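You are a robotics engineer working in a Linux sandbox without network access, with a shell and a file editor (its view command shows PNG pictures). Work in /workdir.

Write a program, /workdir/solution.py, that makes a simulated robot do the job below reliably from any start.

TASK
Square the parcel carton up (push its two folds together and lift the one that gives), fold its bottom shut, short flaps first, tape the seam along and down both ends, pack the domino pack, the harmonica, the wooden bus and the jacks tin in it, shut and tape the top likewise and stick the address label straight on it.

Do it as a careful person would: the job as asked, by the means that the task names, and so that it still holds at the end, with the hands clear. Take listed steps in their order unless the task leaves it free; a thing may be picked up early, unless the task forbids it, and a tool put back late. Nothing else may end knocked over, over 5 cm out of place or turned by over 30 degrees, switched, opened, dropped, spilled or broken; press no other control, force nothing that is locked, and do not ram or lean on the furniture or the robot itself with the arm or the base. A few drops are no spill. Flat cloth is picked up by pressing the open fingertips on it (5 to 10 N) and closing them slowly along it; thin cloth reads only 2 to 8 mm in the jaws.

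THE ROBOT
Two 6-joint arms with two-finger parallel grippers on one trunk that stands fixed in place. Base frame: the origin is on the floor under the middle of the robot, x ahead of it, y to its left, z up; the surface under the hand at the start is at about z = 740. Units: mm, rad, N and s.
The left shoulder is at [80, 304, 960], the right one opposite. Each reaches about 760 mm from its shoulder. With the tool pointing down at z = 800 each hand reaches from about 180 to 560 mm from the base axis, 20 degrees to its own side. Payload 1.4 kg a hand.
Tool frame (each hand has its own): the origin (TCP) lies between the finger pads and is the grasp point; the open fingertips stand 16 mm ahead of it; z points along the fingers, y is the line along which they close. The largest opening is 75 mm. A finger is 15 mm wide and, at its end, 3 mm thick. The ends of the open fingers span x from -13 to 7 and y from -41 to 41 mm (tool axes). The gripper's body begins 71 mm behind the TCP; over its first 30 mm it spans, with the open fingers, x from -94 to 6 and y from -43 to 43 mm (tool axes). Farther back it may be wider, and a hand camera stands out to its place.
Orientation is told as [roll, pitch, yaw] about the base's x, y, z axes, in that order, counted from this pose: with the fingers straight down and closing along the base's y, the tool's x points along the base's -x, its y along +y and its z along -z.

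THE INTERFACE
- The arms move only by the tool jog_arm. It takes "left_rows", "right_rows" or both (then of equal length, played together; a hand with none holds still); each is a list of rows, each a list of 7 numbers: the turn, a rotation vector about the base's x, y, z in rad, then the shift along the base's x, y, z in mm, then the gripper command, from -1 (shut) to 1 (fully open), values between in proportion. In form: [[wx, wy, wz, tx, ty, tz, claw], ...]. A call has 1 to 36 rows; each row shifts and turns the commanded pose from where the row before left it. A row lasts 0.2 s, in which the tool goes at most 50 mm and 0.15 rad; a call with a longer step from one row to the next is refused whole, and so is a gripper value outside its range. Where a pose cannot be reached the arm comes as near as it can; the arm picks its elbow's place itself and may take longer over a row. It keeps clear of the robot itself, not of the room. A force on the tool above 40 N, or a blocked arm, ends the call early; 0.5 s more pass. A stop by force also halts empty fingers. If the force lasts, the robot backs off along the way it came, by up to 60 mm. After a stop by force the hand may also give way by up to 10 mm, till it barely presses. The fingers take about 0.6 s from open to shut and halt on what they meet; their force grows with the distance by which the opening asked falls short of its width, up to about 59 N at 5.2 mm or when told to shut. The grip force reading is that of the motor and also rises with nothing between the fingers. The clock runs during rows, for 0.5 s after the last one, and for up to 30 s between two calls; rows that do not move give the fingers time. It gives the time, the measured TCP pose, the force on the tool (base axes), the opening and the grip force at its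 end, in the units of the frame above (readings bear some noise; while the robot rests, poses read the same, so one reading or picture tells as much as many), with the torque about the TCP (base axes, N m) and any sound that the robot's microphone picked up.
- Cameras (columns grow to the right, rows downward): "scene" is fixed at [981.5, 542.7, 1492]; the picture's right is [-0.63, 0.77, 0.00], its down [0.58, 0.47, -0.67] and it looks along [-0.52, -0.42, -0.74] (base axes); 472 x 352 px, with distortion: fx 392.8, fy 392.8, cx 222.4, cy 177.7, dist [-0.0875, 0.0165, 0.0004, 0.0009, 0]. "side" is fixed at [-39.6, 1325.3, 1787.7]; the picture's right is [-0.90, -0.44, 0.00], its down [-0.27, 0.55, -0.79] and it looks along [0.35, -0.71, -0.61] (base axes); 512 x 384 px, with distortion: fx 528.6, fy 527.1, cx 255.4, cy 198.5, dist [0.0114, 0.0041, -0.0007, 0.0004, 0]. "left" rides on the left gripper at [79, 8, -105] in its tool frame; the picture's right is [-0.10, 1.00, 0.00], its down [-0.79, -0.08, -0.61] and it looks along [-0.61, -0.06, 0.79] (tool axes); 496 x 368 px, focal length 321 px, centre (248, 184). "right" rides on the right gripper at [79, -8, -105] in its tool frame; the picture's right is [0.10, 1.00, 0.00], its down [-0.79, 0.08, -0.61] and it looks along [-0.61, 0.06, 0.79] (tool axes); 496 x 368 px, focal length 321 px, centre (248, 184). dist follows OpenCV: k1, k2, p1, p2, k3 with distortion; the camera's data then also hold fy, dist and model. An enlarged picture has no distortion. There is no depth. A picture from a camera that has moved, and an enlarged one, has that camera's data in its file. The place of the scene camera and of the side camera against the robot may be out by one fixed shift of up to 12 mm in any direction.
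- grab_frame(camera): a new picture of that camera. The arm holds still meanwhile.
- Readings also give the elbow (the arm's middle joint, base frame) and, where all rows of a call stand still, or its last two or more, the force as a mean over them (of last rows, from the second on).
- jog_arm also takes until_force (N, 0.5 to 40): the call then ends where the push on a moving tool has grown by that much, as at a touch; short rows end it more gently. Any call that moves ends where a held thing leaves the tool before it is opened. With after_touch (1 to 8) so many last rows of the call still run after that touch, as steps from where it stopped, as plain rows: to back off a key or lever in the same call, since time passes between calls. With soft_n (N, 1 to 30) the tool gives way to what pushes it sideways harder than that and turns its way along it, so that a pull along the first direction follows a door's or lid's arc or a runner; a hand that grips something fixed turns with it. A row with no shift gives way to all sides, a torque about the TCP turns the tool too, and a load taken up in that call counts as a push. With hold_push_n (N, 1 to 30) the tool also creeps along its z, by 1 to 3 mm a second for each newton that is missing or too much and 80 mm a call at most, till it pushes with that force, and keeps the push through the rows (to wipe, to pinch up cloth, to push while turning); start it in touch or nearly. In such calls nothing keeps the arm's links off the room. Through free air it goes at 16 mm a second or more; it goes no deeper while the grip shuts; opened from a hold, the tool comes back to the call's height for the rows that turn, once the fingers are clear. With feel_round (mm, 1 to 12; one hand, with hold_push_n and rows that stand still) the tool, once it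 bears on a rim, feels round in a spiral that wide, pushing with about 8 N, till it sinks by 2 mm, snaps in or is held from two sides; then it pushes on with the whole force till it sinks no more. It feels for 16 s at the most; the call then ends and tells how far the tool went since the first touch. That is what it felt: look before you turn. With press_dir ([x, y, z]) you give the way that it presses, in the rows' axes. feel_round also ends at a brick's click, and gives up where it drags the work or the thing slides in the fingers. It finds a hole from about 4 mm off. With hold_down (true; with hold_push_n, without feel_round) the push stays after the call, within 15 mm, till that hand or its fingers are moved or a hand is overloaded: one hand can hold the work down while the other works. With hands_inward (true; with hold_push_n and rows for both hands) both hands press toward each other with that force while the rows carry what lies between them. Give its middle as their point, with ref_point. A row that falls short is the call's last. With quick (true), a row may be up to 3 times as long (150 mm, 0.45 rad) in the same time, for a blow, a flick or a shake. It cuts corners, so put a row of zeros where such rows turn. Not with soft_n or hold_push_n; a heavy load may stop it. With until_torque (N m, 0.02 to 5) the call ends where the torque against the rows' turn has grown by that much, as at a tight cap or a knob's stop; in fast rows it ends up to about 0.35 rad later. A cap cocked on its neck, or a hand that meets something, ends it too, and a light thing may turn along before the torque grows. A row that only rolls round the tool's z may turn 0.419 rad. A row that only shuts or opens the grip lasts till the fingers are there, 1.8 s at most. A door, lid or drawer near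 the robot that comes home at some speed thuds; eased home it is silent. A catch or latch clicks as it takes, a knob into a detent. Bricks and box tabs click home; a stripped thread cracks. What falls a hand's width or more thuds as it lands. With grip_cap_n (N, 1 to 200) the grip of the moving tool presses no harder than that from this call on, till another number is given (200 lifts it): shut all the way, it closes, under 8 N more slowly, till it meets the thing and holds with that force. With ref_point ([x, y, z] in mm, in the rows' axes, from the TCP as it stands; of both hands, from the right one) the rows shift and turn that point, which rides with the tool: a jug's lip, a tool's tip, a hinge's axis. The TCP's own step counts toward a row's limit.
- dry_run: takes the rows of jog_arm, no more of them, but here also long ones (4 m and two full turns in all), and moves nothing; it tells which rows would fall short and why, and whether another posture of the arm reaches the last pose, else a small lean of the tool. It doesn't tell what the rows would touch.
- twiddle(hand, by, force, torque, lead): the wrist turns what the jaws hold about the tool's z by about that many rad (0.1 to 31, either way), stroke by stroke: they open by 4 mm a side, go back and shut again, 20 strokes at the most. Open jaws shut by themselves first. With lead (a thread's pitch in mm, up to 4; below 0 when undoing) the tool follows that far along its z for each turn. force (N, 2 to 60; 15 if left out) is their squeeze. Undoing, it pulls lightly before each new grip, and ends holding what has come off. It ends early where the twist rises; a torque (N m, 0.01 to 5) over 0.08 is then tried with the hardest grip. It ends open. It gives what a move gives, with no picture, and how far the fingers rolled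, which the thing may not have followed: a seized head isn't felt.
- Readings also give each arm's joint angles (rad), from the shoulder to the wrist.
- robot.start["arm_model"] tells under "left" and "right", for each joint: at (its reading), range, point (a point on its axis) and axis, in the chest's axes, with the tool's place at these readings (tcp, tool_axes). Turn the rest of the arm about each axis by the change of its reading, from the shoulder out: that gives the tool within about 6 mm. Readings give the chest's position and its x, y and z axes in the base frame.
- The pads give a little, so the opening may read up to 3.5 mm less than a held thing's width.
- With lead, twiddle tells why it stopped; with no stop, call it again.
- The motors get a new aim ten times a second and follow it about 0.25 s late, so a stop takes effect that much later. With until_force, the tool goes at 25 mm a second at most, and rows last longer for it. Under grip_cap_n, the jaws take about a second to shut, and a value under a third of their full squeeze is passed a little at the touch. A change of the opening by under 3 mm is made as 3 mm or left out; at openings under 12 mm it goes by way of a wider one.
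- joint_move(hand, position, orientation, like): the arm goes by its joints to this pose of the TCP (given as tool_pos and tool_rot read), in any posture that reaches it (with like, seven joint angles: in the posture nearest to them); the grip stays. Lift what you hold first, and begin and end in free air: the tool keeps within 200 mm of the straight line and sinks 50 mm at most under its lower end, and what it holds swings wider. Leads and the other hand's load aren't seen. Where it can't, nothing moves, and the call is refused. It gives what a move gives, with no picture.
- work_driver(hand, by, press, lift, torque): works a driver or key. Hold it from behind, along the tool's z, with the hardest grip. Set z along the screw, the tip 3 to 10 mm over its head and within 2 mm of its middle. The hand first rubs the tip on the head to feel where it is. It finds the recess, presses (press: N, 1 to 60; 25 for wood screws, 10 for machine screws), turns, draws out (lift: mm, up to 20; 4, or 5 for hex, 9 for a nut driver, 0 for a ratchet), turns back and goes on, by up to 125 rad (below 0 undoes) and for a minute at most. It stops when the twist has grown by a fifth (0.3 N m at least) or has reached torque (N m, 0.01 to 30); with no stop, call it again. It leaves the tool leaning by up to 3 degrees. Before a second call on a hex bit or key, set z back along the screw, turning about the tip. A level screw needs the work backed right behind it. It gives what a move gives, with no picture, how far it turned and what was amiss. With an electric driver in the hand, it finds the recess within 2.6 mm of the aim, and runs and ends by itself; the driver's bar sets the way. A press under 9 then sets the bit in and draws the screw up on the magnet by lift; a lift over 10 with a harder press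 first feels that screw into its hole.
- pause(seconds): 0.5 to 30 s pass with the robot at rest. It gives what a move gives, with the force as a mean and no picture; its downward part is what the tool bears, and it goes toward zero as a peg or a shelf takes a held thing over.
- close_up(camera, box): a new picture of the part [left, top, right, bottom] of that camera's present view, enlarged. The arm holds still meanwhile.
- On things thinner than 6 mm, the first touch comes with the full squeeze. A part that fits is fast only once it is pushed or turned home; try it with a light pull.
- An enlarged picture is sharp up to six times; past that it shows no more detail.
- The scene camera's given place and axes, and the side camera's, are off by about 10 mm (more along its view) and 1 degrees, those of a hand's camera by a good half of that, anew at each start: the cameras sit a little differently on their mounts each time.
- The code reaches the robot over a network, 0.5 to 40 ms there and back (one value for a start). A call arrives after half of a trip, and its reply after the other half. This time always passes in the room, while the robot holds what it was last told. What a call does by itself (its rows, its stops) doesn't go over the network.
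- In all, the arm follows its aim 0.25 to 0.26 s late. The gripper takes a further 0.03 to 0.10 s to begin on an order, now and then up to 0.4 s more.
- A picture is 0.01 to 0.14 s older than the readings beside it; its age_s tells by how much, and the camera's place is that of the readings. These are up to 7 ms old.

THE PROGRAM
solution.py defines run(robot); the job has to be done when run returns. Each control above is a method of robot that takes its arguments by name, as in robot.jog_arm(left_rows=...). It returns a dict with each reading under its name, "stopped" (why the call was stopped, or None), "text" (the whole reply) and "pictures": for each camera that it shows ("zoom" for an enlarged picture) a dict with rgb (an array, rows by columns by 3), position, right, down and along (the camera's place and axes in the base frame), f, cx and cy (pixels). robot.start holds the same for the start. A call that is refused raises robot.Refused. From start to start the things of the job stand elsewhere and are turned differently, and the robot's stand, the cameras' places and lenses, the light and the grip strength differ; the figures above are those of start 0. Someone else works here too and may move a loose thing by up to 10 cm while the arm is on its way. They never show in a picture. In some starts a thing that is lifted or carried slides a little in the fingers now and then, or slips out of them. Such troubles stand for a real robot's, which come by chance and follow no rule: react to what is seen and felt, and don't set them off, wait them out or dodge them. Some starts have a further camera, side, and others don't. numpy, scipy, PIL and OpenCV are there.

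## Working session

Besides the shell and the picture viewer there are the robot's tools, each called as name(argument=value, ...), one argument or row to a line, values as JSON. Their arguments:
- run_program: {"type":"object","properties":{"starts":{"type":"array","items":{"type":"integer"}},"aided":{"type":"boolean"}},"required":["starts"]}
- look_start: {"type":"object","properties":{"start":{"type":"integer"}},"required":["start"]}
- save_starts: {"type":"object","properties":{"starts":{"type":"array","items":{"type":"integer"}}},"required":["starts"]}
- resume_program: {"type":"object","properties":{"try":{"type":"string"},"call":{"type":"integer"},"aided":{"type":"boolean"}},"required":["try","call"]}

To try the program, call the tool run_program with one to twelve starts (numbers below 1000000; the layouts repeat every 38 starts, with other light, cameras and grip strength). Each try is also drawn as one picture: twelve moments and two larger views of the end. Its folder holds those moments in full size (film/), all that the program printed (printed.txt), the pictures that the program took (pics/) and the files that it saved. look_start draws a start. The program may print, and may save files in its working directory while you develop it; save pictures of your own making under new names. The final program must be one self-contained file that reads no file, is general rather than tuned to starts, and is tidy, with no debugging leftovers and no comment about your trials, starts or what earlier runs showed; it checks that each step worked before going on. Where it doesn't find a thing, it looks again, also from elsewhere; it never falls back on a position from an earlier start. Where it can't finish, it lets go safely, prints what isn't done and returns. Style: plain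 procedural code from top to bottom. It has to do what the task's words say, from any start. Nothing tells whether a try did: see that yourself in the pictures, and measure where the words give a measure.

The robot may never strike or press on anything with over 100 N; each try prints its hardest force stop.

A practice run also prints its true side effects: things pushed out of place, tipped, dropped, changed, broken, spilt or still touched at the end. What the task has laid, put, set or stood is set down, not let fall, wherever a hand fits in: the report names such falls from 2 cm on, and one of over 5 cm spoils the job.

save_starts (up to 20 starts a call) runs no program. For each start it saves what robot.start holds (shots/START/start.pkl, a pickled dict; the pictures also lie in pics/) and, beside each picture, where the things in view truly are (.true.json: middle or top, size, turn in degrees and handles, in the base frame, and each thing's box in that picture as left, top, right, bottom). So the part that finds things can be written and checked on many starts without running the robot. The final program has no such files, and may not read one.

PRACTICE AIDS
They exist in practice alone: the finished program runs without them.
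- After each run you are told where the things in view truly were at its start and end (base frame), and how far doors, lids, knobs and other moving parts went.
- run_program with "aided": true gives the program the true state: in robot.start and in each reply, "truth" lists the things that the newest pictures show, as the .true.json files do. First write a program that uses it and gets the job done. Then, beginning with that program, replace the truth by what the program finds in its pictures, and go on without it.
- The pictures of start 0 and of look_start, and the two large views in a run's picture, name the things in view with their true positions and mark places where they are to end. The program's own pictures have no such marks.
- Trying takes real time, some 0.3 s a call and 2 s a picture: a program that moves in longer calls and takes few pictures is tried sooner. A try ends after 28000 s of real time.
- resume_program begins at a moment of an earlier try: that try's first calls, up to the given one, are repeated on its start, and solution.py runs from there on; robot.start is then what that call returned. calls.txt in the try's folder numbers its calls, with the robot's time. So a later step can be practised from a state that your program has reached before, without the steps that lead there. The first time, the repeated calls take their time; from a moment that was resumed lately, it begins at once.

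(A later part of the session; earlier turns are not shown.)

```bash
cd /workdir; cat src/p1_core.py
```

```text
"""Square up a flat parcel carton, tape its bottom, pack it, tape its top and label it.

Units are mm, rad and N. A pose is (position, rotation matrix) of a tool. The program first
calibrates both arms and their cameras on the packing board; from then on all poses are true ones
in the frame of that calibration, and only move() and tool_pose() deal with the robot's own figures.
A solid is a list of boxes, each (middle, axes, half sizes).
A step that cannot go on raises RuntimeError.
"""
import re

import cv2
import numpy as np

X, Y, Z = np.eye(3)
HANDS = ("left", "right")
SIDE = {"left": 1, "right": -1}
OTHER = {"left": "right", "right": "left"}

state = {}


def require(condition, complaint):
    if not condition:
        raise RuntimeError(complaint)


# ---------------------------------------------------------------- geometry

def vec(*values):
    return np.array(values, float)


def norm(v):
    return float(np.linalg.norm(v))


def unit(v):
    return v / norm(v)


def level(v):
    return v * vec(1, 1, 0)


def cross(a, b):
    return vec(a[1] * b[2] - a[2] * b[1], a[2] * b[0] - a[0] * b[2], a[0] * b[1] - a[1] * b[0])


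def rot(w):
    """Rotation matrix of a rotation vector."""
    return cv2.Rodrigues(np.asarray(w, float))[0]


def rotvec(R):
    return cv2.Rodrigues(R)[0].ravel()


def axes(x, y, z):
    return np.column_stack([x, y, z])


def heading(angle):
    return vec(np.cos(angle), np.sin(angle), 0)


def azimuth(v):
    return float(np.arctan2(v[1], v[0]))


def wrap(angle, period=2 * np.pi):
    return (angle + period / 2) % period - period / 2


def drum(middle, R, radius, half_height):
    """A cylinder along the third axis of R, as a solid."""
    half = vec(0.985 * radius, 0.264 * radius, half_height)
    return [(middle, R @ rot(Z * k * np.pi / 6), half) for k in range(6)]


def stack(solid):
    return [np.array(part) for part in zip(*solid)]


def distances(points, boxes):
    """Signed distance of each point to the nearest of the stacked boxes."""
    middles, Rs, halves = boxes
    beyond = np.abs((points[None] - middles[:, None]) @ Rs) - halves[:, None]
    outside = np.sqrt((np.maximum(beyond, 0) ** 2).sum(2))
    return (outside + np.minimum(beyond.max(2), 0)).min(0)


def least_squares(misfit, x, prior, spread, tolerance, rounds=4):
    """Gauss-Newton fit with a Gaussian prior, in which misfits beyond the tolerance count little."""
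    for _ in range(rounds):
        r = misfit(x)
        J = np.column_stack([(misfit(x + 1e-3 * step) - r) * 1e3 for step in np.diag(spread)])
        change = np.zeros(len(x))
        for _ in range(6):
            weight = 1 / (1 + ((r + J @ change) / tolerance) ** 2) / 9
            normal = J.T @ (J * weight[:, None]) + np.eye(len(x))
            change = -np.linalg.solve(normal, J.T @ (weight * r) + (x - prior) / spread)
        x = x + change * spread
        if np.abs(change).max() < 0.01:
            break
    return x


# ---------------------------------------------------------------- the arms

DOWN = np.diag([-1.0, 1, -1])
TIP = vec(0, 0, 16)
FULL_OPENING = 75
BASE = {hand: vec(60, 300 * SIDE[hand], 960) for hand in HANDS}
SHOULDER, UPPER_ARM, WRIST = 20, 264, 74
FOREARM, FOREARM_BEND = np.hypot(245, 60), np.arctan2(60, 245)
WRIST_TO_TOOL = vec(44, 0, 166.3)
JOINT_LOW = vec(-2.583, -1.536, 0.035, -1.536, 0.035, -2.059)
JOINT_HIGH = vec(3.019, 2.059, 3.054, 1.536, 3.107, 2.059)
SERVO_STIFFNESS = vec(250, 220, 220, 11, 12, 9.5)           # N m per rad
LINK_GIVE = np.radians([0, 0.05, 0.07, 0.4, 0.4, 0.4])      # rad per N m, unseen by the motors
LINK_WEIGHTS = vec(0, 6, 12, 4, 4, 7)


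def joints_for(hand, p, R):
    """Joint angles that give a pose, and how far they are from the nearest limit."""
    wrist = p - R @ WRIST_TO_TOOL - BASE[hand]
    swing = azimuth(wrist)
    out, fingers = heading(swing), R[:, 2]
    pitch = (np.arctan2(fingers @ out, fingers[2]) + 1) % (2 * np.pi) - 1
    lean = np.arcsin(np.clip(fingers @ cross(Z, out), -1, 1))
    r = wrist @ out - SHOULDER - WRIST * np.sin(pitch)
    h = wrist[2] - WRIST * np.cos(pitch)
    stretch = (r * r + h * h - UPPER_ARM ** 2 - FOREARM ** 2) / (2 * UPPER_ARM * FOREARM)
    bend = np.arccos(np.clip(stretch, -1, 1))
    shoulder = np.arctan2(r, h) - np.arctan2(FOREARM * np.sin(bend), UPPER_ARM + FOREARM * np.cos(bend))
    elbow = bend + FOREARM_BEND
    roll = azimuth((rot(Z * swing) @ rot(Y * (pitch - np.pi)) @ rot(X * lean) @ DOWN).T @ R[:, 0])
    s = SIDE[hand]
    q = vec(-s * swing, shoulder, elbow, pitch - shoulder - elbow, np.pi / 2 + s * lean, -s * roll)
    return q, min((q - JOINT_LOW).min(), (JOINT_HIGH - q).min(), bend - 0.25 - max(stretch - 1, 0))


def arm_at(hand, q):
    """The tool's pose at these joint angles, with a point on each joint's axis and these axes."""
    s = SIDE[hand]
    swing, pitch = -s * q[0], q[1] + q[2] + q[3]
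    out = heading(swing)
    points = [BASE[hand], BASE[hand] + SHOULDER * out]
    for length, slope in ((UPPER_ARM, q[1]), (FOREARM, q[1] + q[2] - FOREARM_BEND), (WRIST, pitch)):
        points.append(points[-1] + length * (out * np.sin(slope) + Z * np.cos(slope)))
    pitched = rot(Z * swing) @ rot(Y * (pitch - np.pi))
    R = pitched @ rot(X * s * (q[4] - np.pi / 2)) @ DOWN @ rot(Z * -s * q[5])
    across = pitched[:, 1]
    directions = np.array([-s * Z, across, across, across, s * pitched[:, 0], -s * R[:, 2]])
    return points[4] + R @ WRIST_TO_TOOL, R, np.array(points + points[4:]), directions


def weight_torques(hand, q):
    """Torque of the arm's own weight about each joint, in N m."""
    p, R, points, directions = arm_at(hand, q)
    middles = np.vstack([(points[:3] + points[1:4]) / 2, points[3:5], p + R @ vec(-40, 0, -95)])
    weights = np.cumsum(LINK_WEIGHTS[::-1])[::-1]
    moments = np.cumsum((middles * LINK_WEIGHTS[:, None])[::-1], 0)[::-1] - points * weights[:, None]
    return (moments[:, 0] * directions[:, 1] - moments[:, 1] * directions[:, 0]) / 1000


def corrected(hand, q, torques, errors):
    """True pose at the read joint angles; errors holds six joint offsets, then the base's shift."""
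    p, R = arm_at(hand, q + errors[:6] + LINK_GIVE * torques)[:2]
    return p + errors[6:9], R


def read_pose(hand):
    roll, pitch, yaw = state["reading"][hand + "_tool_rot"]
    return vec(*state["reading"][hand + "_tool_pos"]), rot(Z * yaw) @ rot(Y * pitch) @ rot(X * roll) @ DOWN


def true_pose(hand, pose):
    q = joints_for(hand, *pose)[0]
    return corrected(hand, q, weight_torques(hand, q), state["errors"][hand])


def tool_pose(hand):
    return true_pose(hand, read_pose(hand))


def tip_place(hand):
    p, R = tool_pose(hand)
    return p + R @ TIP


def motor_joints(hand, pose):
    """The joint readings at which the tool truly has this pose, and their margin to the limits."""
    errors = state["errors"][hand]
    q, margin = joints_for(hand, pose[0] - errors[6:9], pose[1])
    q = q - errors[:6] - LINK_GIVE * weight_torques(hand, q)
    return q, min(margin + 0.03, (q - JOINT_LOW).min(), (JOINT_HIGH - q).min())


def placing(point, R, at=TIP):
    """The pose with rotation R that has the tool's point `at` on the given point."""
    return point - R @ at, R


def raised(pose, by):
    return pose[0] + Z * by, pose[1]


def backed_off(pose, by):
    return pose[0] - by * pose[1][:, 2], pose[1]


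def pushing(hand, pose, force, at=TIP):
    """The pose to ask of the soft arm so that, held up at `pose`, its point `at` exerts the force."""
    shift = state["errors"][hand][6:9]
    q = joints_for(hand, pose[0] - shift, pose[1])[0]
    p, R, points, directions = arm_at(hand, q)
    torques = (np.cross(p + R @ at - points, force) * directions).sum(1) / 1000
    p, R = arm_at(hand, q + torques / SERVO_STIFFNESS)[:2]
    return p + shift, R


def within_reach(hand, pose, margin=0.1):
    """The same fingertip place, with the fingers turned as little as the reach needs."""
    tip = pose[0] + pose[1] @ TIP
    out = unit(level(tip - BASE[hand]))
    for angle in np.arange(0, 1.3, 0.03):
        for axis in (cross(out, Z), out / 2, -out / 2, Z / 2, -Z / 2):
            eased = placing(tip, rot(axis * angle) @ pose[1])
            if motor_joints(hand, eased)[1] >= margin:
                return eased
    return pose


# ---------------------------------------------------------------- keeping clear

FINGER_LEVELS = ((15, -5, 3), (9, -11, 4), (2, -17, 5.5), (-6, -25, 7), (-14, -32, 10),
                 (-24, -41, 14), (-36, -53, 19), (-48, -72, 25), (-57, -94, 25))     # z, least x, thickness
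TRUNK = stack([(vec(0, 0, 827), np.eye(3), vec(151, 425, 28)), (vec(0, 0, 400), np.eye(3), vec(90, 90, 400))])
PARKED = vec(-0.3, -0.05, 1.55, 1.3, np.pi / 2, 0)
UPWARD = vec(0, -0.25, -0.55, 0.6, 0, 0)                     # a change of joint angles that lifts the hand
HAND_HULL = vec([-38, 0, -71, 85], [-17, 0, 18, 45], [88, 0, -122, 25])     # what the robot keeps off its trunk


def hand_balls(hand, opening):
    """The gripper and its camera as balls (x, y, z, radius) in the tool's frame."""
    balls = []
    for z, least, thickness in FINGER_LEVELS:
        r = thickness / 2
        for x in np.linspace(least + r, 6 - r, 2 + int((6 - least) / (thickness + 6))):
            balls += [(x, s * (opening / 2 + r), z, r) for s in (-1, 1)]
    balls += [(x, y, -79, 13) for x in np.linspace(-83, -5, 4) for y in np.linspace(-34, 34, 4)]
    balls += [(-44, 0, z, 30) for z in (-115, -140, -165)] + [(-85, 0, -113, 14)]
    balls += [(x, 6 * SIDE[hand], -127, 9) for x in (0, 20, 40, 60)] + [(88, 8 * SIDE[hand], -122, 23)]
    return np.array(balls, float)


def as_balls(solid, pose):
    """A solid that is held, as balls in the frame of the tool's pose."""
    balls = []
    for middle, R, half in solid:
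        radius = max(half.min(), 6)
        spots = [np.linspace(-1, 1, 1 + int(1.2 * h / radius - 0.5)) * max(h - radius, 0) for h in half]
        balls += [(*(middle + R @ spot - pose[0]) @ pose[1], 1.1 * radius)
                  for spot in np.stack(np.meshgrid(*spots), -1).reshape(-1, 3)]
    return np.array(balls)


def tool_balls(hand):
    return np.vstack([hand_balls(hand, max(state["opening"][hand], jaw_width(hand))), state["load"][hand]])


def arm_balls(hand, q, tool):
    """The whole arm at the read joint angles as balls; the first eight are its shoulder and upper arm."""
    errors = state["errors"][hand]
    p, R, points, directions = arm_at(hand, q + errors[:6])
    shoulder, elbow, wrist, last = points[1:5]
    motor = directions[4] * SIDE[hand]
    links = [(*(points[0] - Z * drop), 48) for drop in (0, 40)]
    links += [(*(shoulder + (elbow - shoulder) * f), 42) for f in np.linspace(0, 1, 6)]
    links += [(*(elbow + (wrist - elbow) * f), 37) for f in np.linspace(0.17, 1, 6)]
    links += [(*(last + motor * d), 30) for d in (25, 50)] + [(*((wrist + last) / 2 + motor * 30), 32)]
    balls = np.vstack([links, np.column_stack([p + tool[:, :3] @ R.T, tool[:, 3]])])
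    balls[:, :3] += errors[6:9]
    return balls


def present_joints(hand):
    return joints_for(hand, *read_pose(hand))[0]


def balls_gap(a, b):
    squares = (a[:, :3] ** 2).sum(1)[:, None] + (b[:, :3] ** 2).sum(1) - 2 * a[:, :3] @ b[:, :3].T
    return float((np.sqrt(np.maximum(squares, 0)) - a[:, 3:] - b[:, 3]).min())


def obstacles(skip=()):
    return stack([box for name, solid in state["solids"].items() if name not in skip for box in solid])


def own_room(hand, q, balls):
    """Free room between an arm and the robot's own trunk and shoulder, of which the robot keeps wide."""
    p, R = arm_at(hand, q)[:2]
    hull = np.vstack([balls[14:], np.column_stack([p + HAND_HULL[:, :3] @ R.T, HAND_HULL[:, 3]])])
    return min((distances(hull[:, :3], TRUNK) - hull[:, 3]).min(), balls_gap(balls[17:], balls[:8]) - 8)


def clearance(hand, q, tool, boxes, other=None):
    """Free room round an arm at these joint angles."""
    balls = arm_balls(hand, q, tool)
    room = min((distances(balls[4:, :3], boxes) - balls[4:, 3]).min(), own_room(hand, q, balls))
    return room if other is None else min(room, 0.6 * balls_gap(balls, other) - 8)


# ---------------------------------------------------------------- moving

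def command(name, **arguments):
    reply = getattr(state["robot"], name)(**arguments)
    if "left_tool_pos" in reply:
        state["reading"] = reply
    return reply


def resync(*hands):
    """Take a resting, untouched tool's place as the place that it was last sent to."""
    for hand in hands:
        state["aim"][hand] = read_pose(hand)


def play(stations, speed, spin, wait=0, patience=4, **options):
    """Send the hands through stations (position, rotation, opening) given in the robot's own figures.

    A station that proves just out of reach is left out. True if a touch ended the move."""
    rows, aims, legs = {hand: [] for hand in stations}, {hand: [state["aim"][hand]] for hand in stations}, []
    for number, leg in enumerate(zip(*stations.values())):
        steps = {hand: (rotvec(R @ aims[hand][-1][1].T), p - aims[hand][-1][0], opening)
                 for hand, (p, R, opening) in zip(stations, leg)}
        count = int(max(max(norm(w) / spin, norm(d) / speed) for w, d, _ in steps.values())) + 1
        legs += [number] * count
        for hand, (w, d, opening) in steps.items():
            p, R = aims[hand][-1]
            rows[hand] += [[*(w / count), *(d / count), min(2 * opening / FULL_OPENING - 1, 1)]] * count
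            aims[hand] += [(p + d * k / count, rot(w * k / count) @ R) for k in range(1, count + 1)]
    legs += legs[-1:] * wait
    for hand in stations:
        rows[hand] += [[0] * 6 + rows[hand][-1][6:]] * wait
        aims[hand] += aims[hand][-1:] * wait
        state["opening"][hand] = stations[hand][-1][2]
    for first in range(0, len(legs), 36):
        batch = {hand + "_rows": np.array(rows[hand][first:first + 36]).tolist() for hand in stations}
        reply = command("jog_arm", **batch, **options)
        state["heard"] += re.findall(r"\b(rip|snap)\b", " ".join(re.findall(r"heard:.*", reply["text"])))
        if reply["stopped"]:
            resync(*stations)
            require("until_force" in options, reply["stopped"])
            return True
        short = re.search(r"out of reach.*?\(row (\d+)", reply["text"])
        done = min(first + (int(short[1]) if short else 36), len(legs))
        state["aim"].update({hand: aims[hand][done] for hand in stations})
        if short and patience and legs[done - 1] < legs[-1]:
            rest = {hand: path[legs[done - 1] + 1:] for hand, path in stations.items()}
            return play(rest, speed, spin, wait, patience - 1, **options)
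        if short:
            require(all(norm(read_pose(hand)[0] - aims[hand][-1][0]) < 25 for hand in stations), "a pose is out of reach")
            break
    return False


def move(paths, speed=40, spin=0.12, wait=0, opening=None, slack=0.1, **options):
    """Move hands along lists of true poses, each with an optional opening. True if a touch ended it."""
    stations = {}
    for hand, path in paths.items():
        stations[hand] = []
        width = state["opening"][hand] if opening is None else opening
        for pose in path:
            q, margin = motor_joints(hand, pose)
            require(margin > -slack, f"the {hand} hand cannot reach {pose[0].round()}")
            width = pose[2] if len(pose) > 2 else width
            stations[hand].append((*arm_at(hand, np.clip(q, JOINT_LOW + 0.01, JOINT_HIGH - 0.01))[:2], width))
    return play(stations, speed, spin, wait, **options)


def shift(hand, by, speed=40, **options):
    p, R = state["aim"][hand]
    return play({hand: [(p + by, R, state["opening"][hand])]}, speed, 0.12, **options)


def grip(hands, opening, wait=4, **options):
    play({hand: [(*state["aim"][hand], opening)] for hand in hands}, 40, 0.12, wait, **options)


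def jaw_width(hand):
    return state["reading"][hand + "_grip_width"]


def pick_up(hand, name, pose):
    """Note that the hand has taken a thing while at this pose."""
    state["holding"][hand], state["load"][hand] = name, as_balls(state["solids"].pop(name), pose)


def let_go(hand):
    state["holding"][hand], state["load"][hand] = None, np.zeros((0, 4))


def joint_line(a, b):
    """Joint angles from a (left out) to b, close enough together to be checked and followed."""
    count = int(np.abs((b - a) * vec(500, 450, 400, 280, 220, 130)).sum() / 35) + 1
    return [a + (b - a) * k / count for k in range(1, count + 1)]


def find_route(hand, start, goal, other, skip, margin):
    """A way through joint space that keeps clear, by as few and as slight detours as will do."""
    boxes, tool = obstacles(skip), tool_balls(hand)
    ends = [(arm_at(hand, q)[0], clearance(hand, q, tool, boxes, other) - 2) for q in (start, goal)]
    least = min(joints_for(hand, *arm_at(hand, start)[:2])[1], 0) - 0.05
    if ends[1][1] < -4:
        return None

    def is_clear(q):
        p, R = arm_at(hand, q)[:2]
        needed = min([margin] + [room + 0.15 * max(norm(p - end) - 20, 0) for end, room in ends])
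        return clearance(hand, q, tool, boxes, other) >= needed and joints_for(hand, p, R)[1] > least

    chance = np.random.default_rng(0)
    for attempt in range(1500):
        detours = (chance.normal(size=(2, 6)) * 0.4 * chance.random() + chance.random((2, 1)) * UPWARD) * min(attempt / 60, 1)
        shares = vec(0, 1) + chance.random(2) ** 2 * vec(0.4, -0.4)
        vias = [start + (goal - start) * share + detour for share, detour in zip(shares, detours)]
        stops = [start, *np.clip(vias, JOINT_LOW + 0.15, JOINT_HIGH - 0.15), goal] if attempt else [start, goal]
        route = [q for a, b in zip(stops, stops[1:]) for q in joint_line(a, b)]
        if all(map(is_clear, route[::-4] + route)):
            return route
    return None


def travel_joints(goals, speed=45, skip=(), margin=18):
    """Take the hands to these joint angles through free air: together if they can, else in turn."""
    for order in (list(goals), list(goals)[::-1]):
        places, routes = {hand: present_joints(hand) for hand in HANDS}, {}
        for hand in order:
            other = arm_balls(OTHER[hand], places[OTHER[hand]], tool_balls(OTHER[hand]))
            routes[hand] = find_route(hand, places[hand], goals[hand], other, skip, margin)
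            places[hand] = goals[hand]
        if all(routes.values()):
            break
    else:
        require(len(goals) == 2, f"there is no free way for the {hand} hand")
        for hand in HANDS:
            travel_joints({hand: PARKED}, speed, skip, margin)
        for hand in HANDS:
            travel_joints({hand: goals[hand]}, speed, skip, margin)
        return
    longest = max(map(len, routes.values()))
    even = {hand: [route[(k + 1) * len(route) // longest - 1 if (k + 1) * len(route) >= longest else 0]
                   for k in range(longest)] for hand, route in routes.items()}
    tools = {hand: tool_balls(hand) for hand in HANDS}
    together = len(goals) == 2 and all(
        balls_gap(*(arm_balls(hand, even[hand][k], tools[hand]) for hand in HANDS)) > 45 for k in range(longest))
    for group in [even] if together else [{hand: routes[hand]} for hand in order]:
        play({hand: [(*arm_at(hand, q)[:2], state["opening"][hand]) for q in route]
              for hand, route in group.items()}, speed, speed / 320, wait=1)
    resync(*goals)


def travel(goals, opening=None, **options):
    """Take the hands to these true poses through free air."""
    joints = {}
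    for hand, pose in goals.items():
        joints[hand], margin = motor_joints(hand, pose)
        require(margin > 0, f"the {hand} hand cannot reach {pose[0].round()}")
        if opening is not None:
            state["opening"][hand] = opening
    travel_joints(joints, **options)


def park(*hands):
    for hand in hands:
        if norm(present_joints(hand) - PARKED) > 0.2:
            travel_joints({hand: PARKED})


def settle(goals, speed=20):
    """Move to true poses in free air, then make up for what the soft joints have left."""
    for _ in range(2):
        move({hand: [pose] for hand, pose in goals.items()}, speed)
        resync(*goals)


def room_for(hand, pose, boxes, opening):
    """How well a pose can be taken: the free room round the arm, less where a joint nears its limit."""
    q, margin = motor_joints(hand, pose)
    if margin < 0.03:
        return -100
    return min(clearance(hand, q, hand_balls(hand, opening), boxes), 150 * margin)
```

```bash
cd /workdir; cat src/p5_carton.py
```

```text
# ---------------------------------------------------------------- the carton
# A carton is told by its stance and eight figures: x, y, yaw, the angle between its walls, and the
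# folds of the two short and the two long flaps at the end that is worked on.

SQUARE, FLAT_SHEAR = np.pi / 2, 0.035
HALF_LONG, HALF_SHORT = (LONG + CARD) / 2, (SHORT + CARD) / 2
HINGE_RISE = (SHORT_WALL / 2, SHORT_WALL / 2, LONG_WALL / 2, LONG_WALL / 2)
RIM = -LONG_WALL / 2 - FLAP
LOWER_FINGER = vec(0, -FULL_OPENING / 2, 16)


def carton_frame(stance, figures):
    """The carton's middle, its long way, the way across, and the way to the end that is worked on."""
    x, y, yaw, shear = figures[:4]
    along = heading(yaw)
    if stance == "lying":
        return vec(x, y, BOARD_TOP + CARD / 2 + HALF_SHORT * np.sin(shear)), along, Z, cross(Z, along)
    height = LONG_WALL / 2 + (FLAP if stance == "on flaps" else CARD / 2)
    return vec(x, y, BOARD_TOP + height), along, cross(along, Z), Z


def walls(stance, figures):
    """Middle and outward direction of the two short and the two long walls."""
    middle, along, across, _ = carton_frame(stance, figures)
    sine, cosine = np.sin(figures[3]), np.cos(figures[3])
    return ([(middle + s * HALF_LONG * along, s * (along * sine + across * cosine)) for s in (1, -1)]
            + [(middle + s * HALF_SHORT * (across * sine - along * cosine), s * across) for s in (1, -1)])


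def carton_solid(stance, figures):
    up, solid = carton_frame(stance, figures)[3], []
    other_end = SQUARE if stance == "on bottom" else 0
    for (middle, out), rise, length, fold in zip(walls(stance, figures), HINGE_RISE, (SHORT, SHORT, LONG, LONG), figures[4:]):
        edge = cross(up, out)
        solid.append((middle, axes(out, edge, up), vec(CARD / 2, length / 2 + CARD / 2, rise)))
        for way, angle in ((up, fold), (-up, other_end)):
            flap, face = way * np.cos(angle) - out * np.sin(angle), out * np.cos(angle) + way * np.sin(angle)
            solid.append((middle + way * rise + flap * FLAP / 2, axes(face, edge, flap), vec(CARD, length - 6, FLAP) / 2))
    return solid


def expect_carton(stance=None, place=None, yaw=None, shear=None, short=None, long=None):
    """Note what a step should have made of the carton."""
    figures = state["carton"][1].copy()
    for part, value in ((slice(0, 2), place), (2, yaw), (3, shear), (slice(4, 6), short), (slice(6, 8), long)):
        if value is not None:
            figures[part] = value
    state["carton"] = stance or state["carton"][0], figures
    state["solids"]["carton"] = carton_solid(*state["carton"])


def doubt_carton():
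    """Till it is seen again, keep clear of the carton both as it should be and as it was."""
    state["solids"]["carton"] = carton_solid(*state["carton"]) + carton_solid(*state["seen"])


def card_signal(view):
    """The view and its signal for card; as card and wood look alike, the part over the board counts most."""
    over_board = cv2.erode(silhouette(view, board_solid(*state["board"])), np.ones((7, 7)))
    view = dict(view, free=view["free"] * np.where(over_board, 1, 0.25).astype(np.float32))
    card, other = ["card", "shaded card", "orange"], ["board", "white", "black", "steel"]
    return view, np.where(over_board, signal(view, card + ["wood"], other, ["gun"]), signal(view, card, other + ["wood"], ["gun"]))


def fit_carton(views, signals, stance, guess, spread, doubt):
    rough = fit_shape(views, signals, lambda f: carton_solid(stance, [*f, *guess[3:]]), guess[:3], doubt * vec(24, 24, 0.16), 10)[0]
    return stance, fit_shape(views, signals, lambda f: carton_solid(stance, f), vec(*rough, *guess[3:]), spread, 22)[0]


def see_carton(shear=0.0, short=0.0, long=0.0):
    """Measure the carton, which is as expected or still as last seen; the arguments tell how unsure its angles are."""
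    guesses, views = [state["carton"], state["seen"]], []
    if guesses[0][0] == guesses[1][0] and (np.abs(guesses[0][1] - guesses[1][1]) < vec(30, 30, *[0.3] * 6)).all():
        guesses.pop()
    for toward, doubt in ((1.2, 1), (0.6, 4), (1.7, 6)):
        views += look({hand: carton_frame(*state["carton"])[0] + Z * 25 for hand in HANDS}, 450, toward)
        weighted, signals = zip(*map(card_signal, views))
        fits = [fit_carton(weighted, signals, *guess, vec(6, 6, 0.04, shear, short, short, long, long), doubt) for guess in guesses]
        best = max(fits, key=lambda fit: covered(weighted, signals, carton_solid(*fit)))
        report("carton", views, best, likeness(weighted, signals, carton_solid(*best)))
        if likeness(weighted, signals, carton_solid(*best)) > 0.55:
            state["carton"] = state["seen"] = best
            state["views"] = views
            expect_carton()
            return best[1]
    raise RuntimeError("the carton is not where or how it should be")


def carton_place():
    return vec(*state["carton"][1][:2], wrap(state["carton"][1][2], np.pi))


def carton_gapes():
    """Whether the latest views look into the standing carton's dark inside."""
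    x, y, yaw = carton_place()
    dark = [coloured(view, ["dark"]) * view["free"] for view in state["views"]]
    return likeness(state["views"], dark, [(vec(x, y, BOARD_TOP + LONG_WALL + FLAP), rot(Z * yaw), vec(100, 65, 0.1))]) > 0.3


def hinges(kind):
    """Each hand's short or long flap of the standing carton: its hinge's middle, the way out, and its number."""
    numbers = (0, 1) if kind == "short" else (2, 3)
    sides = walls(*state["carton"])
    chosen = {hand: max(numbers, key=lambda k: SIDE[hand] * sides[k][1][1]) for hand in HANDS}
    return {hand: (sides[k][0] + Z * HINGE_RISE[k], sides[k][1], k) for hand, k in chosen.items()}


def flap_face(hinge, fold):
    """The outward direction of a flap's outer face."""
    return hinge[1] * np.cos(fold) + Z * np.sin(fold)


def on_flap(hinge, fold, radius, gap):
    return hinge[0] + flap_face(hinge, fold + SQUARE) * radius + flap_face(hinge, fold) * gap


def leaning_in(hand, out, lean):
    """Turns a tool that points down so that it leans against a face that looks along `out`."""
    return rot(Z * (azimuth(SIDE[hand] * out) - SQUARE)) @ rot(X * -SIDE[hand] * lean)


def pointing(toward, tilt):
    """Fingers tilted from straight down toward an azimuth."""
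    return rot(Z * toward) @ rot(Y * -tilt) @ DOWN


def both(pose_of, *steps):
    return {hand: [pose_of(hand, *step) for step in steps] for hand in HANDS}


def work_place(yaw):
    """Where (x, y, yaw) the carton is put so that the hands reach it and it stays clear of gun and feeder."""
    x, y, _ = state["board"]
    return vec(max(420, x - 92), np.clip(0, y - 70, y + 40 + 60 * np.cos(yaw)), yaw)


def press_down(goals, force, at=TIP):
    """Bring fingertips down on a surface at about these poses; returns by how much it lay higher."""
    move({hand: [pose, pushing(hand, pose, -force * Z, at)] for hand, pose in goals.items()}, 4, wait=1)
    return {hand: (tool_pose(hand)[0] + tool_pose(hand)[1] @ at - p - R @ at)[2] for hand, (p, R) in goals.items()}


def note_flat(flat):
    state["carton"] = state["seen"] = "lying", raised_tube(flat, FLAT_SHEAR)
    state["solids"]["carton"] = flat_solid(*flat)


def flat_place():
    """Where (x, y, yaw) the lying carton is, or would be if it were folded flat."""
    x, y, yaw, shear = state["carton"][1][:4]
    return vec(*(vec(x, y) - heading(yaw)[:2] * SHORT / 2 * (1 - np.cos(shear))), yaw - SQUARE)


def see_flat():
    """Measure the flat carton."""
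    flat, views = flat_place(), []
    for toward, doubt in ((1.0, 1), (0.4, 4)):
        views += look({hand: vec(*flat[:2], BOARD_TOP) + Y * 60 * SIDE[hand] for hand in HANDS}, 360, toward, 1.2)
        weighted, signals = zip(*map(card_signal, views))
        found = fit_shape(weighted, signals, lambda f: flat_solid(*f), flat, vec(25, 25, 0.1) * doubt, 10)[0]
        found, quality = fit_shape(weighted, signals, lambda f: flat_solid(*f), found, vec(4, 4, 0.02), 10)
        report("flat", views, found, quality)
        if quality > 0.8:
            note_flat(found)
            return found
    raise RuntimeError("the flat carton is not to be seen")


def slide_flat(goal):
    """Slide the flat carton to the goal (x, y, yaw) under two fingertips."""
    start = flat_place()

    def pose(hand, share, force=0, height=0):
        x, y, yaw = start + (goal - start) * share
        spot = vec(x, y, BOARD_TOP + 11 + height) + rot(Z * yaw) @ vec(-10, 120 * SIDE[hand], 0)
        return pushing(hand, within_reach(hand, placing(spot, pointing(-0.4 * SIDE[hand], 0.15)), 0.25), -force * Z)

    travel({hand: pose(hand, 0, height=45) for hand in HANDS}, opening=0)
    move(both(pose, (0,), (0, 6)), 6, wait=1)
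    held = {hand: tip_place(hand) - pose(hand, 0)[0] for hand in HANDS}
    move(both(pose, *[(share, 6) for share in (0.25, 0.5, 0.75, 1)]), 10)
    for _ in range(2):
        lags = {hand: level(pose(hand, 1)[0] + held[hand] - tip_place(hand)) for hand in HANDS}
        play({hand: [(state["aim"][hand][0] + lags[hand], state["aim"][hand][1], 0)] for hand in HANDS}, 8, 0.12)
    move({hand: [within_reach(hand, raised(tool_pose(hand), by), margin) for by, margin in ((3, 0), (50, 0.1))] for hand in HANDS}, 15)
    note_flat(goal)


def pin_pose(flat, forward, height):
    """The left fingertip at the free rim of the flat carton's lower layer."""
    Q = rot(Z * flat[2])
    return placing(vec(*flat[:2], BOARD_TOP) + Q @ vec(RIM + forward, 65, height), Q @ rot(Y * -0.65) @ rot(Z * -SQUARE) @ DOWN)


def shovel_pose(flat, inward, height, angle=0.0):
    """One open finger of the right hand at the fold that gives."""
    Q, lean, pitch = rot(Z * flat[2]), np.interp(angle, (0, 0.4), (0.58, 1)), np.interp(angle, (1.4, 1.75), (-0.45, 0.15))
    spot = vec(*flat[:2], BOARD_TOP) + Q @ vec(RIM + 30, inward - (LONG + SHORT) / 2, height)
    return placing(spot, Q @ rot(X * lean) @ rot(Y * pitch) @ DOWN, LOWER_FINGER)


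def raised_tube(flat, shear):
    middle = flat[:2] + heading(flat[2] + SQUARE)[:2] * SHORT / 2 * (1 - np.cos(shear))
    return vec(*middle, flat[2] + SQUARE, shear, 0, 0, 0, 0)


def room_to_raise(flat):
    """The free room round both hands and the carton while its fold is raised."""
    boxes = obstacles(("table", "carton"))
    tube = as_balls(flat_solid(*flat) + carton_solid("lying", raised_tube(flat, np.radians(124))), (np.zeros(3), np.eye(3)))
    return min(room_for("left", pin_pose(flat, -12, 0), boxes, 0), distances(tube[:, :3], boxes).min(),
               room_for("right", shovel_pose(flat, -8, 0), boxes, FULL_OPENING),
               room_for("right", shovel_pose(flat, 28, 55, 0.4), boxes, FULL_OPENING), 100 * (0.32 - abs(flat[2] + 0.08)))


def lift_fold():
    """Hold the lower layer down by its free rim, and raise the fold that gives well past upright."""
    flat, radius, finger = flat_place(), 147, LOWER_FINGER
    Q = rot(Z * flat[2])

    def pin(forward, height):
        return pin_pose(flat, forward, height)

    def shovel(inward, height):
        return shovel_pose(flat, inward, height)

    def lifting(angle):
        r = radius - 17 * min(angle, 0.7) - np.interp(angle, (1.2, 1.6), (0, 5))
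        force = Q @ (1.5 * (angle < 1.5) * vec(0, np.cos(angle), -np.sin(angle)) + vec(0, np.sin(angle), np.cos(angle)))
        return pushing("right", shovel_pose(flat, 14 + radius - r * np.cos(angle), 1.5 + r * np.sin(angle), angle), force, finger)

    state["opening"].update(left=0, right=FULL_OPENING)
    travel({"left": pin(-12, 35), "right": shovel(-8, 35)})
    pin_floor = press_down({"left": pin(-12, 0)}, 4)["left"]
    shovel_floor = 4 + press_down({"right": shovel(-8, 4)}, 2.5, finger)["right"]
    settle({"left": pin(-12, pin_floor + 6.5)}, 6)
    move({"left": [pin(8, pin_floor + 6.5), pin(8, pin_floor + 2)]}, 5)
    move({"left": [pushing("left", tool_pose("left"), Q @ vec(3, 0, -15))]}, 10)
    move({"right": [shovel(-8, shovel_floor + 1), shovel(14, shovel_floor + 1)]}, 5)
    sweep = [lifting(angle) for angle in np.radians([*range(10, 121, 10), 124])]
    move({"right": sweep}, 12)
    command("pause", seconds=8)
    move({"right": sweep[-2:5:-1]}, 12)
    shift("right", Q @ vec(0, -50, 10), 15)
    shift("right", Q @ vec(0, -40, 70))
    p, R = tool_pose("left")
    move({"left": [(p + Q @ vec(-4, 0, 15), R), (p + Q @ vec(-30, 0, 100), R), (p + Q @ vec(-35, 30, 190), R)]}, 25)
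    state["carton"] = "lying", raised_tube(flat, 1.25)
    expect_carton()


def stand_up():
    """Take the lying tube by its upper long flap and stand it on its other end."""
    stance, figures = state["carton"]
    shear, yaw, goal, last_yaw = figures[3], figures[2] - SQUARE, work_place(SQUARE)[:2], -0.25
    hinge = walls(stance, figures)[2][0] - heading(yaw) * LONG_WALL / 2

    def holding(hinge, yaw, slope, free):
        frame = rot(Z * yaw) @ rot(Y * slope)
        fingers = vec(np.cos(0.7), np.sin(0.7), 0)
        return hinge - frame @ vec(free, 10, 0), frame @ axes(cross(-Z, fingers), -Z, fingers)

    def tipped(angle, lift):
        tall, deep = SHORT + CARD, LONG_WALL + FLAP
        out = tall * np.sin(angle) - deep * np.cos(angle) - HALF_SHORT
        height = (tall * np.sin(shear) + CARD / 2) * np.cos(angle) + deep * np.sin(angle) + lift
        return holding(vec(*goal, BOARD_TOP) + rot(Z * last_yaw) @ vec(out, -HALF_SHORT * np.cos(shear), height),
                       last_yaw, min(angle + 0.15, SQUARE), 60)

    p, R = holding(hinge, yaw, 0.6, 52)
    ahead, left = heading(yaw), heading(yaw + SQUARE)
    p = vec(*p[:2], hinge[2] + 6) - 6 * ahead
    park("left")
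    travel({"right": (p - 50 * ahead - 40 * left + 50 * Z, R)}, opening=56)
    move({"right": [(p - 35 * ahead - 20 * left, R), (p, R)]}, 25)
    move({"right": [(p + Z * 5, R, 37), (p + Z * 15, R, 19), (p + Z * 35, R, 0), (p + Z * 60, R),
                    (p + Z * 90 - 10 * ahead, R)]}, wait=1, grip_cap_n=200)
    if jaw_width("right") > 1:
        move({"right": [tipped(*step) for step in ((0.75, 15), (0.95, 12), (1.15, 2), (1.3, -1), (1.45, -3), (1.57, -5))]},
             25, 0.1, wait=1)
        expect_carton("on flaps", goal, last_yaw + SQUARE)
    grip(["right"], 45)
    p, R = tool_pose("right")
    move({"right": [within_reach("right", (p - 55 * R[:, 2], R))]})


def true_up(beyond, back):
    """Hold the standing tube by its short flaps, shear it beyond square so that its creases set, and bring it back."""
    stance, (x, y, yaw, shear) = state["carton"][0], state["carton"][1][:4]
    yaw, goal = wrap(yaw - SQUARE, np.pi) + SQUARE, work_place(SQUARE)[:2]
    rim = carton_frame(*state["carton"])[0][2] + SHORT_WALL / 2 + FLAP

    def pose(hand, place, yaw, shear, height):
        spot = vec(*place, rim + height) + SIDE[hand] * HALF_LONG * heading(yaw)
        return within_reach(hand, (spot, pointing(yaw + shear - np.pi, 0.55)), 0.03)

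    travel({hand: pose(hand, (x, y), yaw, shear, 40) for hand in HANDS}, opening=45)
    move(both(pose, ((x, y), yaw, shear, -15)), 20)
    grip(HANDS, 0, 5, grip_cap_n=200)
    if min(map(jaw_width, HANDS)) > 1:
        move(both(pose, *[(goal, 1.36 - 0.3 * (a - SQUARE), a, -13) for a in np.linspace(SQUARE, beyond, 4)]), 15, 0.08)
        command("pause", seconds=8)
        move(both(pose, *[(goal, SQUARE - 0.55 * (a - SQUARE), a, -14) for a in np.linspace(beyond, back, 4)]), 15, 0.08)
        expect_carton(stance, goal, SQUARE, SQUARE)
    grip(HANDS, 45, 5)
    move({hand: [within_reach(hand, raised(tool_pose(hand), 55))] for hand in HANDS})


def turn_carton(place):
    """Slide and turn the standing carton, held by an upright long flap with the right hand."""
    goal, last_yaw = place[:2], place[2]
    middle, yaw = carton_frame(*state["carton"])[0], wrap(state["carton"][1][2] - 0.8, np.pi) + 0.8

    def pose(share, back=0, lift=0):
        along = heading(yaw + (last_yaw - yaw) * share)
        spot = middle + vec(*(goal - middle[:2]) * share, LONG_WALL / 2 + 60 + lift) + HALF_SHORT * cross(along, Z)
        fingers = along * np.sin(0.7) - Z * np.cos(0.7)
        return within_reach("right", (spot - back * fingers, axes(cross(cross(Z, along), fingers), cross(Z, along), fingers)), 0.03)

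    park("left")
    travel({"right": pose(0, 60, 15)}, opening=42)
    move({"right": [pose(0)]}, 25)
    grip(["right"], 0, grip_cap_n=200)
    if jaw_width("right") > 1:
        move({"right": [pose(share, lift=1) for share in np.linspace(0, 1, 6)]}, 20, 0.1)
        expect_carton(place=goal, yaw=last_yaw)
    grip(["right"], 42)
    p, R = tool_pose("right")
    move({"right": [within_reach("right", (p - 60 * R[:, 2], R))]})


def fold_short_flaps(farthest):
    """Fold both short flaps at once, so far past flat that they spring back no higher than flat."""
    hinge = hinges("short")

    def pose(hand, degrees, force=0, radius=52, gap=0):
        fold, face = np.radians(degrees), flap_face(hinge[hand], np.radians(degrees))
        lean = np.interp(degrees, (0, 45, 90, 120, 150), (1.05, 0.9, 0.72, 0.6, 0.42))
        R = (rot(face * -SIDE[hand] * 0.3 * max(0, 1 - degrees / 60)) @ leaning_in(hand, hinge[hand][1], lean)
             @ rot(Z * -SIDE[hand] * SQUARE) @ DOWN)
        at = vec(np.interp(degrees, (55, 85), (-5, 6)), 0, 16)
        touching = placing(on_flap(hinge[hand], fold, radius, gap + CARD / 2), R, at)
        return within_reach(hand, touching) if gap else pushing(hand, touching, -force * face, at)

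    travel({hand: pose(hand, 0, gap=30) for hand in HANDS}, opening=48)
    move(both(pose, *[(a, min(a / 4, 5)) for a in (5, *range(15, farthest - 5, 15), farthest)]), 10)
    command("pause", seconds=6)
    move(both(pose, (135,), (120,), (100,), (80,), (60,), (10, 0, 95, 20)), 15)
    expect_carton(shear=SQUARE, short=SQUARE)


def fold_long_flap(hand):
    """Crease one long flap while the other hand braces the opposite wall."""
    hinge, other = hinges("long"), OTHER[hand]

    def pose(hand, degrees, radius, gap, lean):
        R = leaning_in(hand, hinge[hand][1], lean) @ rot(Y * -0.24) @ DOWN
        return within_reach(hand, placing(on_flap(hinge[hand], np.radians(degrees), radius, gap + 2.5), R))

    def folding(degrees, gap=0):
        lean = np.interp(degrees, (0, 20, 45, 90), (1.35, 1.25, 0.9, 0.55))
        return pose(hand, degrees, np.interp(degrees, (10, 50), (46, 52)), gap, lean)

    def bracing(gap):
        return pose(other, 0, -9, gap, 1.25)

    clear = {each: pose(each, 0, 85, 30, 0.95) for each in HANDS}
    travel(clear, opening=0)
    settle({hand: folding(0, 25), other: bracing(25)}, 30)
    move({hand: [folding(0, 3)], other: [bracing(-3)]}, 10)
    move({hand: [folding(a, -3) for a in (10, 20, 35, 50, 70, 85, 97)]}, 10)
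    command("pause", seconds=6)
    move({hand: [folding(70), folding(45), folding(20, 25), clear[hand]],
          other: [bracing(10), bracing(25), bracing(25), clear[other]]}, 15)
    state["carton"][1][4 + hinge[hand][2]] = 0.9
    expect_carton()


def turn_over():
    """Lift the carton between two fingertips near one lower end, so that it swings round, and tip it on its bottom."""
    middle, along = carton_frame(*state["carton"])[:2]
    near, goal = -along * np.sign(along[0]), work_place(0)[:2]
    grasp, reach = middle + 30 * near - 58 * Z, vec(HALF_LONG + CARD / 2 + 30, LONG_WALL / 2 + CARD / 2 + 58)
    edge = vec(*goal, BOARD_TOP) + near * (HALF_LONG + CARD / 2)

    def pose(hand, point, gap=0, force=0):
        out = SIDE[hand] * cross(near, Z)
        R = leaning_in(hand, out, 0.78) @ rot(Y * -0.24) @ DOWN
        return pushing(hand, placing(point + out * (HALF_SHORT + CARD + gap), R), -force * out)

    def above_edge(angle, lift):
        return edge + (norm(reach) + lift) * (Z * np.cos(angle) - near * np.sin(angle))

    travel({hand: pose(hand, grasp + Z * 20, 30) for hand in HANDS}, opening=0)
    move(both(pose, (grasp, 20), (grasp, 3)), 15)
    move(both(pose, (grasp, 0, 5)), 4, wait=2)
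    last, span = above_edge(np.arctan2(*reach), -2), norm(tip_place("left") - tip_place("right"))
    for point in (vec(*grasp[:2], BOARD_TOP + norm(reach) + 15), above_edge(0.15, 15)):
        move(both(pose, (point, 0, 5)), 10, wait=3)
        if norm(tip_place("left") - tip_place("right")) < span - 8:
            print("The carton has slipped from the fingertips.")
            move(both(pose, (point + Z * 20, 30)), 15)
            expect_carton("on bottom", (point + grasp)[:2] / 2, short=0, long=0)
            return
    move(both(pose, *[(above_edge(angle, -2), 0, 5) for angle in (0.2, 0.45, 0.7)], (last, 0, 5)), 8, wait=1)
    move(both(pose, (last,)), 5)
    move(both(pose, (last, 30)), 15)
    expect_carton("on bottom", goal + 20 * near[:2], short=0, long=0)
```

```bash
cd /workdir; cat tools/ed.py; cat tools/nw.py; cat tools/lg.py; python3 tools/lg.py 103 126 134-200 | cut -c1-190 | head -90
```

```text
"""helpers for editing src parts from a script"""
def path(f): return f if '/' in f else '/workdir/src/'+f
def edit(f,*pairs):
    s=open(path(f)).read()
    for a,b in pairs:
        assert s.count(a)==1,(f,a[:60],s.count(a));s=s.replace(a,b)
    open(path(f),'w').write(s)
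def between(f,a,b=None):
    s=open(path(f)).read();i=s.index(a);return s[i:s.index(b,i)] if b else s[i:]
import sys,re,glob
for f in sorted(f for p in sys.argv[1:] for f in glob.glob('/workdir/runs/%s/log.txt'%p)):
    L=open(f).read().split('\n');rows=[];last=''
    for l in L:
        if l.startswith('  [') and ' r r ' in l: last=l
        m=re.match(r'\[(\d+)\] roller.*along (\S+) side (\S+) up (\S+) psi (\S+) roll (\S+) yaw (\S+)',l)
        if m:
            a=list(map(float,m.groups()))
            if a[1]>110 and a[3]<5: rows.append('%d,%d,%d p%d y%d %s%s'%(a[1],a[2],a[3],a[4]*100,a[6]*100,re.search(r'F\[\s*(\S+)\.',last)[1],''.join(w[0].upper() for w in re.findall('rip|snap',last))))
        m=re.match(r'\[(\d+)\] end q(\S+)',l)
        if m:
            if rows: print(f.split('start')[1][:3],m[1],' | '.join(rows),end=' ')
            else: print('=> %s'%m[2])
            rows=[]
"""python tools/lg.py RUN [starts,] [v|from-to]: logs"""
import sys,glob,re
run=sys.argv[1];st=sys.argv[2].split(',') if len(sys.argv)>2 and sys.argv[2]!='all' else None;v=sys.argv[3] if len(sys.argv)>3 else None
for f in sorted(glob.glob(f'/workdir/runs/{run}_*/log.txt'),key=lambda f:int(re.search(r'start(\d+)',f)[1])):
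    s=re.search(r'start(\d+)',f)[1]
    if st and s not in st: continue
    print('#####',s);n=0
    for l in open(f):
        m=re.search(r'\[(\d+)\]',l[:12]);n=int(m[1]) if m else n
        if v and '-' in v:
            a,b=map(int,v.split('-'))
            if a<=n<=b: print(l.rstrip())
        elif v=='v' or (v and v!='v' and re.search(v,l)) or (not v and not l.startswith('  [')): print(l.rstrip())
##### 126
[134] carton q0.81 on flaps [401.6 -52.5] 20.8 sh 90.0 fl [90. 90. 67. 53.] | err [-0.3  2.8  0.1] -0.9 wz -1.00 TRUE sh 87.4 fl [91, 93, 52, 52]
=== [134] tape the bottom  t=389 real=537 cpu=30
  [135] r r [ 334. -386. 1045.] F[-1.  1. -1.] w74.7
  [136] l l [ 340.  -62. 1011.] F[-1.  3. -1.] w74.7
  [137] l l [ 336.  -78. 1010.] F[-1.  1. -1.] w74.7
  [138] l l [345. -89. 933.] F[-1. -0.  7.] w74.7
  [139] l l [340. -80. 917.] F[-2.  0. 19.] w74.7
  [140] r r [ 338. -242.  939.] F[-0. -0.  1.] w74.7
[141] gun q0.81 [ 383.3 -222.4   -0. ]
  [142] r r [ 347. -238.  827.] F[ 2. -0. -1.] w54.8
  [143] r r [ 346. -239.  828.] F[ 1.  1. -1.] w54.8
  [144] r r [ 346. -240.  813.] F[ 0. -0.  1.] w54.8
[145] gun q0.53 at [ 383.3 -225.4] -1.5 err [-4.   1.3] -1.3 tilt 0
  [146] r r [ 348. -239.  765.] F[-0.  0.  2.] w54.8
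  [147] r r [ 348. -241.  764.] F[-1.  0.  0.] w21.8
  [148] r r [ 334. -244.  833.] F[ 0. -0. -6.] w21.8
  [149] r r [ 460. -258. 1301.] F[ 0.  1. -4.] w21.8
  [150] r r [ 455.  -22. 1108.] F[ 0.  0. -4.] w21.8
[151] held gun q0.91 [2.1 1.4 4.6] err centre [1.9 3.9 2.8] handle [2.  3.8 3.3] tilt 0.0
  [152] r r [ 501.    6. 1055.] F[-2. -1. -4.] w21.8
[153] held gun q0.91 [1.5 1.2 3.6] err centre [1.3 5.4 1.6] handle [2.3 5.2 2.3] tilt 0.7
  [154] r r [ 498.    5. 1052.] F[ 5.  2. -2.] w21.8
  [155] r r [ 501.    5. 1058.] F[-2.  0. -4.] w21.8
  [156] r r [ 487.    0. 1063.] F[ 2.  1. -5.] w21.8  heard: rip
[156] roller q0.00 along -121.9 side 0.1 up -34.1 psi 0.32 roll 0.00 yaw 0.19
  [157] r r [ 469.  -12. 1099.] F[-3.  1. -6.] w21.8
[157] roller q0.00 along -120.4 side -2.1 up 4.8 psi 0.43 roll -0.01 yaw -0.00
  [158] r r [ 399.  -41. 1088.] F[2. 1. 4.] w21.8  heard: rip, rip
[158] roller q0.00 along -82.8 side 0.7 up 8.4 psi 0.65 roll -0.00 yaw -0.02
  [159] l l [320. -63. 940.] F[ 2. -3.  1.] w74.7
  [160] l l [403.   5. 922.] F[ 0. -1.  2.] w0.0
  [161] l l [398.   7. 914.] F[-0. -1. 18.] w0.0
  [162] r r [ 203. -115. 1068.] F[1. 1. 2.] w21.8  heard: rip, rip, rip, rip, rip
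  [163] r r [ 203. -115. 1068.] F[1. 0. 3.] w21.8
[163] roller q0.00 along 91.9 side -1.3 up 10.3 psi 0.88 roll -0.00 yaw -0.02
  [164] r r [ 169. -128. 1042.] F[-0.  0. -3.] w21.8
[164] roller q0.00 along 135.9 side -1.3 up -21.6 psi 0.82 roll -0.01 yaw -0.01
  [165] r r [ 174. -128. 1030.] F[-1. -1. -3.] w21.8
[165] roller q0.00 along 126.0 side 3.4 up -29.5 psi 0.86 roll 0.01 yaw -0.01
  [166] r r [ 175. -127. 1014.] F[-3. -2. -3.] w21.8
[166] roller q0.00 along 125.4 side 2.2 up -45.4 psi 0.86 roll 0.00 yaw -0.01
  [167] r r [ 210. -114. 1041.] F[-6. -2. -5.] w21.8  heard: snap
[167] roller q0.00 along 125.6 side 1.8 up -42.9 psi 0.61 roll -0.01 yaw -0.01
  [168] r r [ 170. -128. 1117.] F[-1. -0. -5.] w21.8
[168] roller q0.00 along 139.2 side -0.9 up 49.7 psi 0.79 roll -0.00 yaw -0.02
  [169] l l [401.   6. 962.] F[-1.  1. -2.] w0.0
  [170] l l [ 342.  380. 1045.] F[ 1.  0. -0.] w0.0
  [171] r r [ 332. -200.  950.] F[-0. -0. -2.] w21.8
  [172] r r [ 347. -242.  817.] F[ 0. -0. -3.] w21.8
  [173] r r [ 352. -240.  812.] F[ 0.  1. -2.] w21.8
  [174] r r [ 347. -240.  780.] F[ 1.  0. -3.] w21.8
  [175] r r [ 346. -239.  779.] F[ 1. -0. -3.] w21.8
  [176] r r [ 348. -239.  765.] F[ 0.  0. -4.] w21.8
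  [177] r r [ 355. -236.  771.] F[-1. -0. -1.] w54.8
  [178] r r [ 362. -236.  851.] F[ 0.  0. -1.] w54.8
  [179] lr l [ 366.  202. 1103.] F[-1.  1. -2.] w74.7 r [ 316. -170. 1049.] F[-0. -2. -2.] w74.7
  [180] lr l [ 327.   94. 1142.] F[ 0. -0. -1.] w74.7 r [ 272. -173. 1160.] F[ 1. -1. -2.] w74.7
[182] carton q0.77 on flaps [405.6 -51.8] 22.2 sh 90.0 fl [90. 90. 80. 83.] | err [3.7 2.5 0.1] 0.5 wz -1.00 TRUE sh 87.5 fl [91, 93, 90, 90]
[182] seam q0.63 [68. 66. 63. 65.]
  [183] l l [504. 100. 978.] F[ 0. -0.  0.] w74.7
[184] end q0.35 0 13 14 16 27 44 48 50 53 47 23 16 16 15 15
  [185] l l [ 235.  -45. 1002.] F[ 1. -0.  2.] w74.7
[186] end q-0.01 0 0 0 0 0 -1 -1 -1 -2 -1 -1 0 -2 0 0
=== [186] turn the carton over  t=549 real=841 cpu=35
  [187] lr l [405. 119. 956.] F[ 1. -1.  1.] w0.0 r [ 368. -148. 1053.] F[-2. -0. -2.] w0.0
  [188] lr l [336.  39. 832.] F[-1.  0.  1.] w0.0 r [ 421. -167.  835.] F[-2.  1. -0.] w0.0
  [189] lr l [347.  13. 815.] F[-1.  1.  1.] w0.0 r [ 409. -139.  810.] F[-0. -0. -0.] w0.0
  [190] lr l [350.   9. 817.] F[-2.  7.  3.] w0.0 r [ 407. -134.  810.] F[ 4. -6.  1.] w0.0
  [191] lr l [349.   9. 944.] F[-2.  4. -2.] w0.0 r [ 405. -135.  940.] F[ 1. -5. -2.] w0.0
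  [192] lr l [316.  44. 945.] F[-1.  4. -0.] w0.0 r [ 369. -100.  937.] F[ 4. -4. -0.] w0.0
  [193] lr l [417.  86. 858.] F[-3.  6.  2.] w0.0 r [470. -56. 854.] F[-1. -5.  0.] w0.0
  [194] lr l [417.  89. 855.] F[1. 0. 1.] w0.0 r [475. -57. 852.] F[-2. -2.  0.] w0.0
  [195] lr l [406. 117. 855.] F[ 1. -1. -0.] w0.0 r [485. -85. 852.] F[-4.  0.  1.] w0.0
  [196] lr l [ 325.  138. 1003.] F[ 0. -0. -2.] w75.1 r [ 333. -117. 1035.] F[2. 1. 1.] w74.7
  [197] lr l [ 290.  140. 1054.] F[ 0. -0. -2.] w75.1 r [ 324. -162. 1083.] F[ 2. -0.  1.] w74.7
[199] carton q0.86 on bottom [388.9  -6.5] 20.7 sh 90.0 fl [ 0.  0. -0.  1.] | err [ 0.6  1.8 -0.2] -0.2 wz 1.00 TRUE sh 87.5 fl [1, 0, 2, 2]
=== [199] pack the harmonica  t=591 real=903 cpu=38
  [200] r r [ 333. -389. 1045.] F[-1.  1. -2.] w74.7
```

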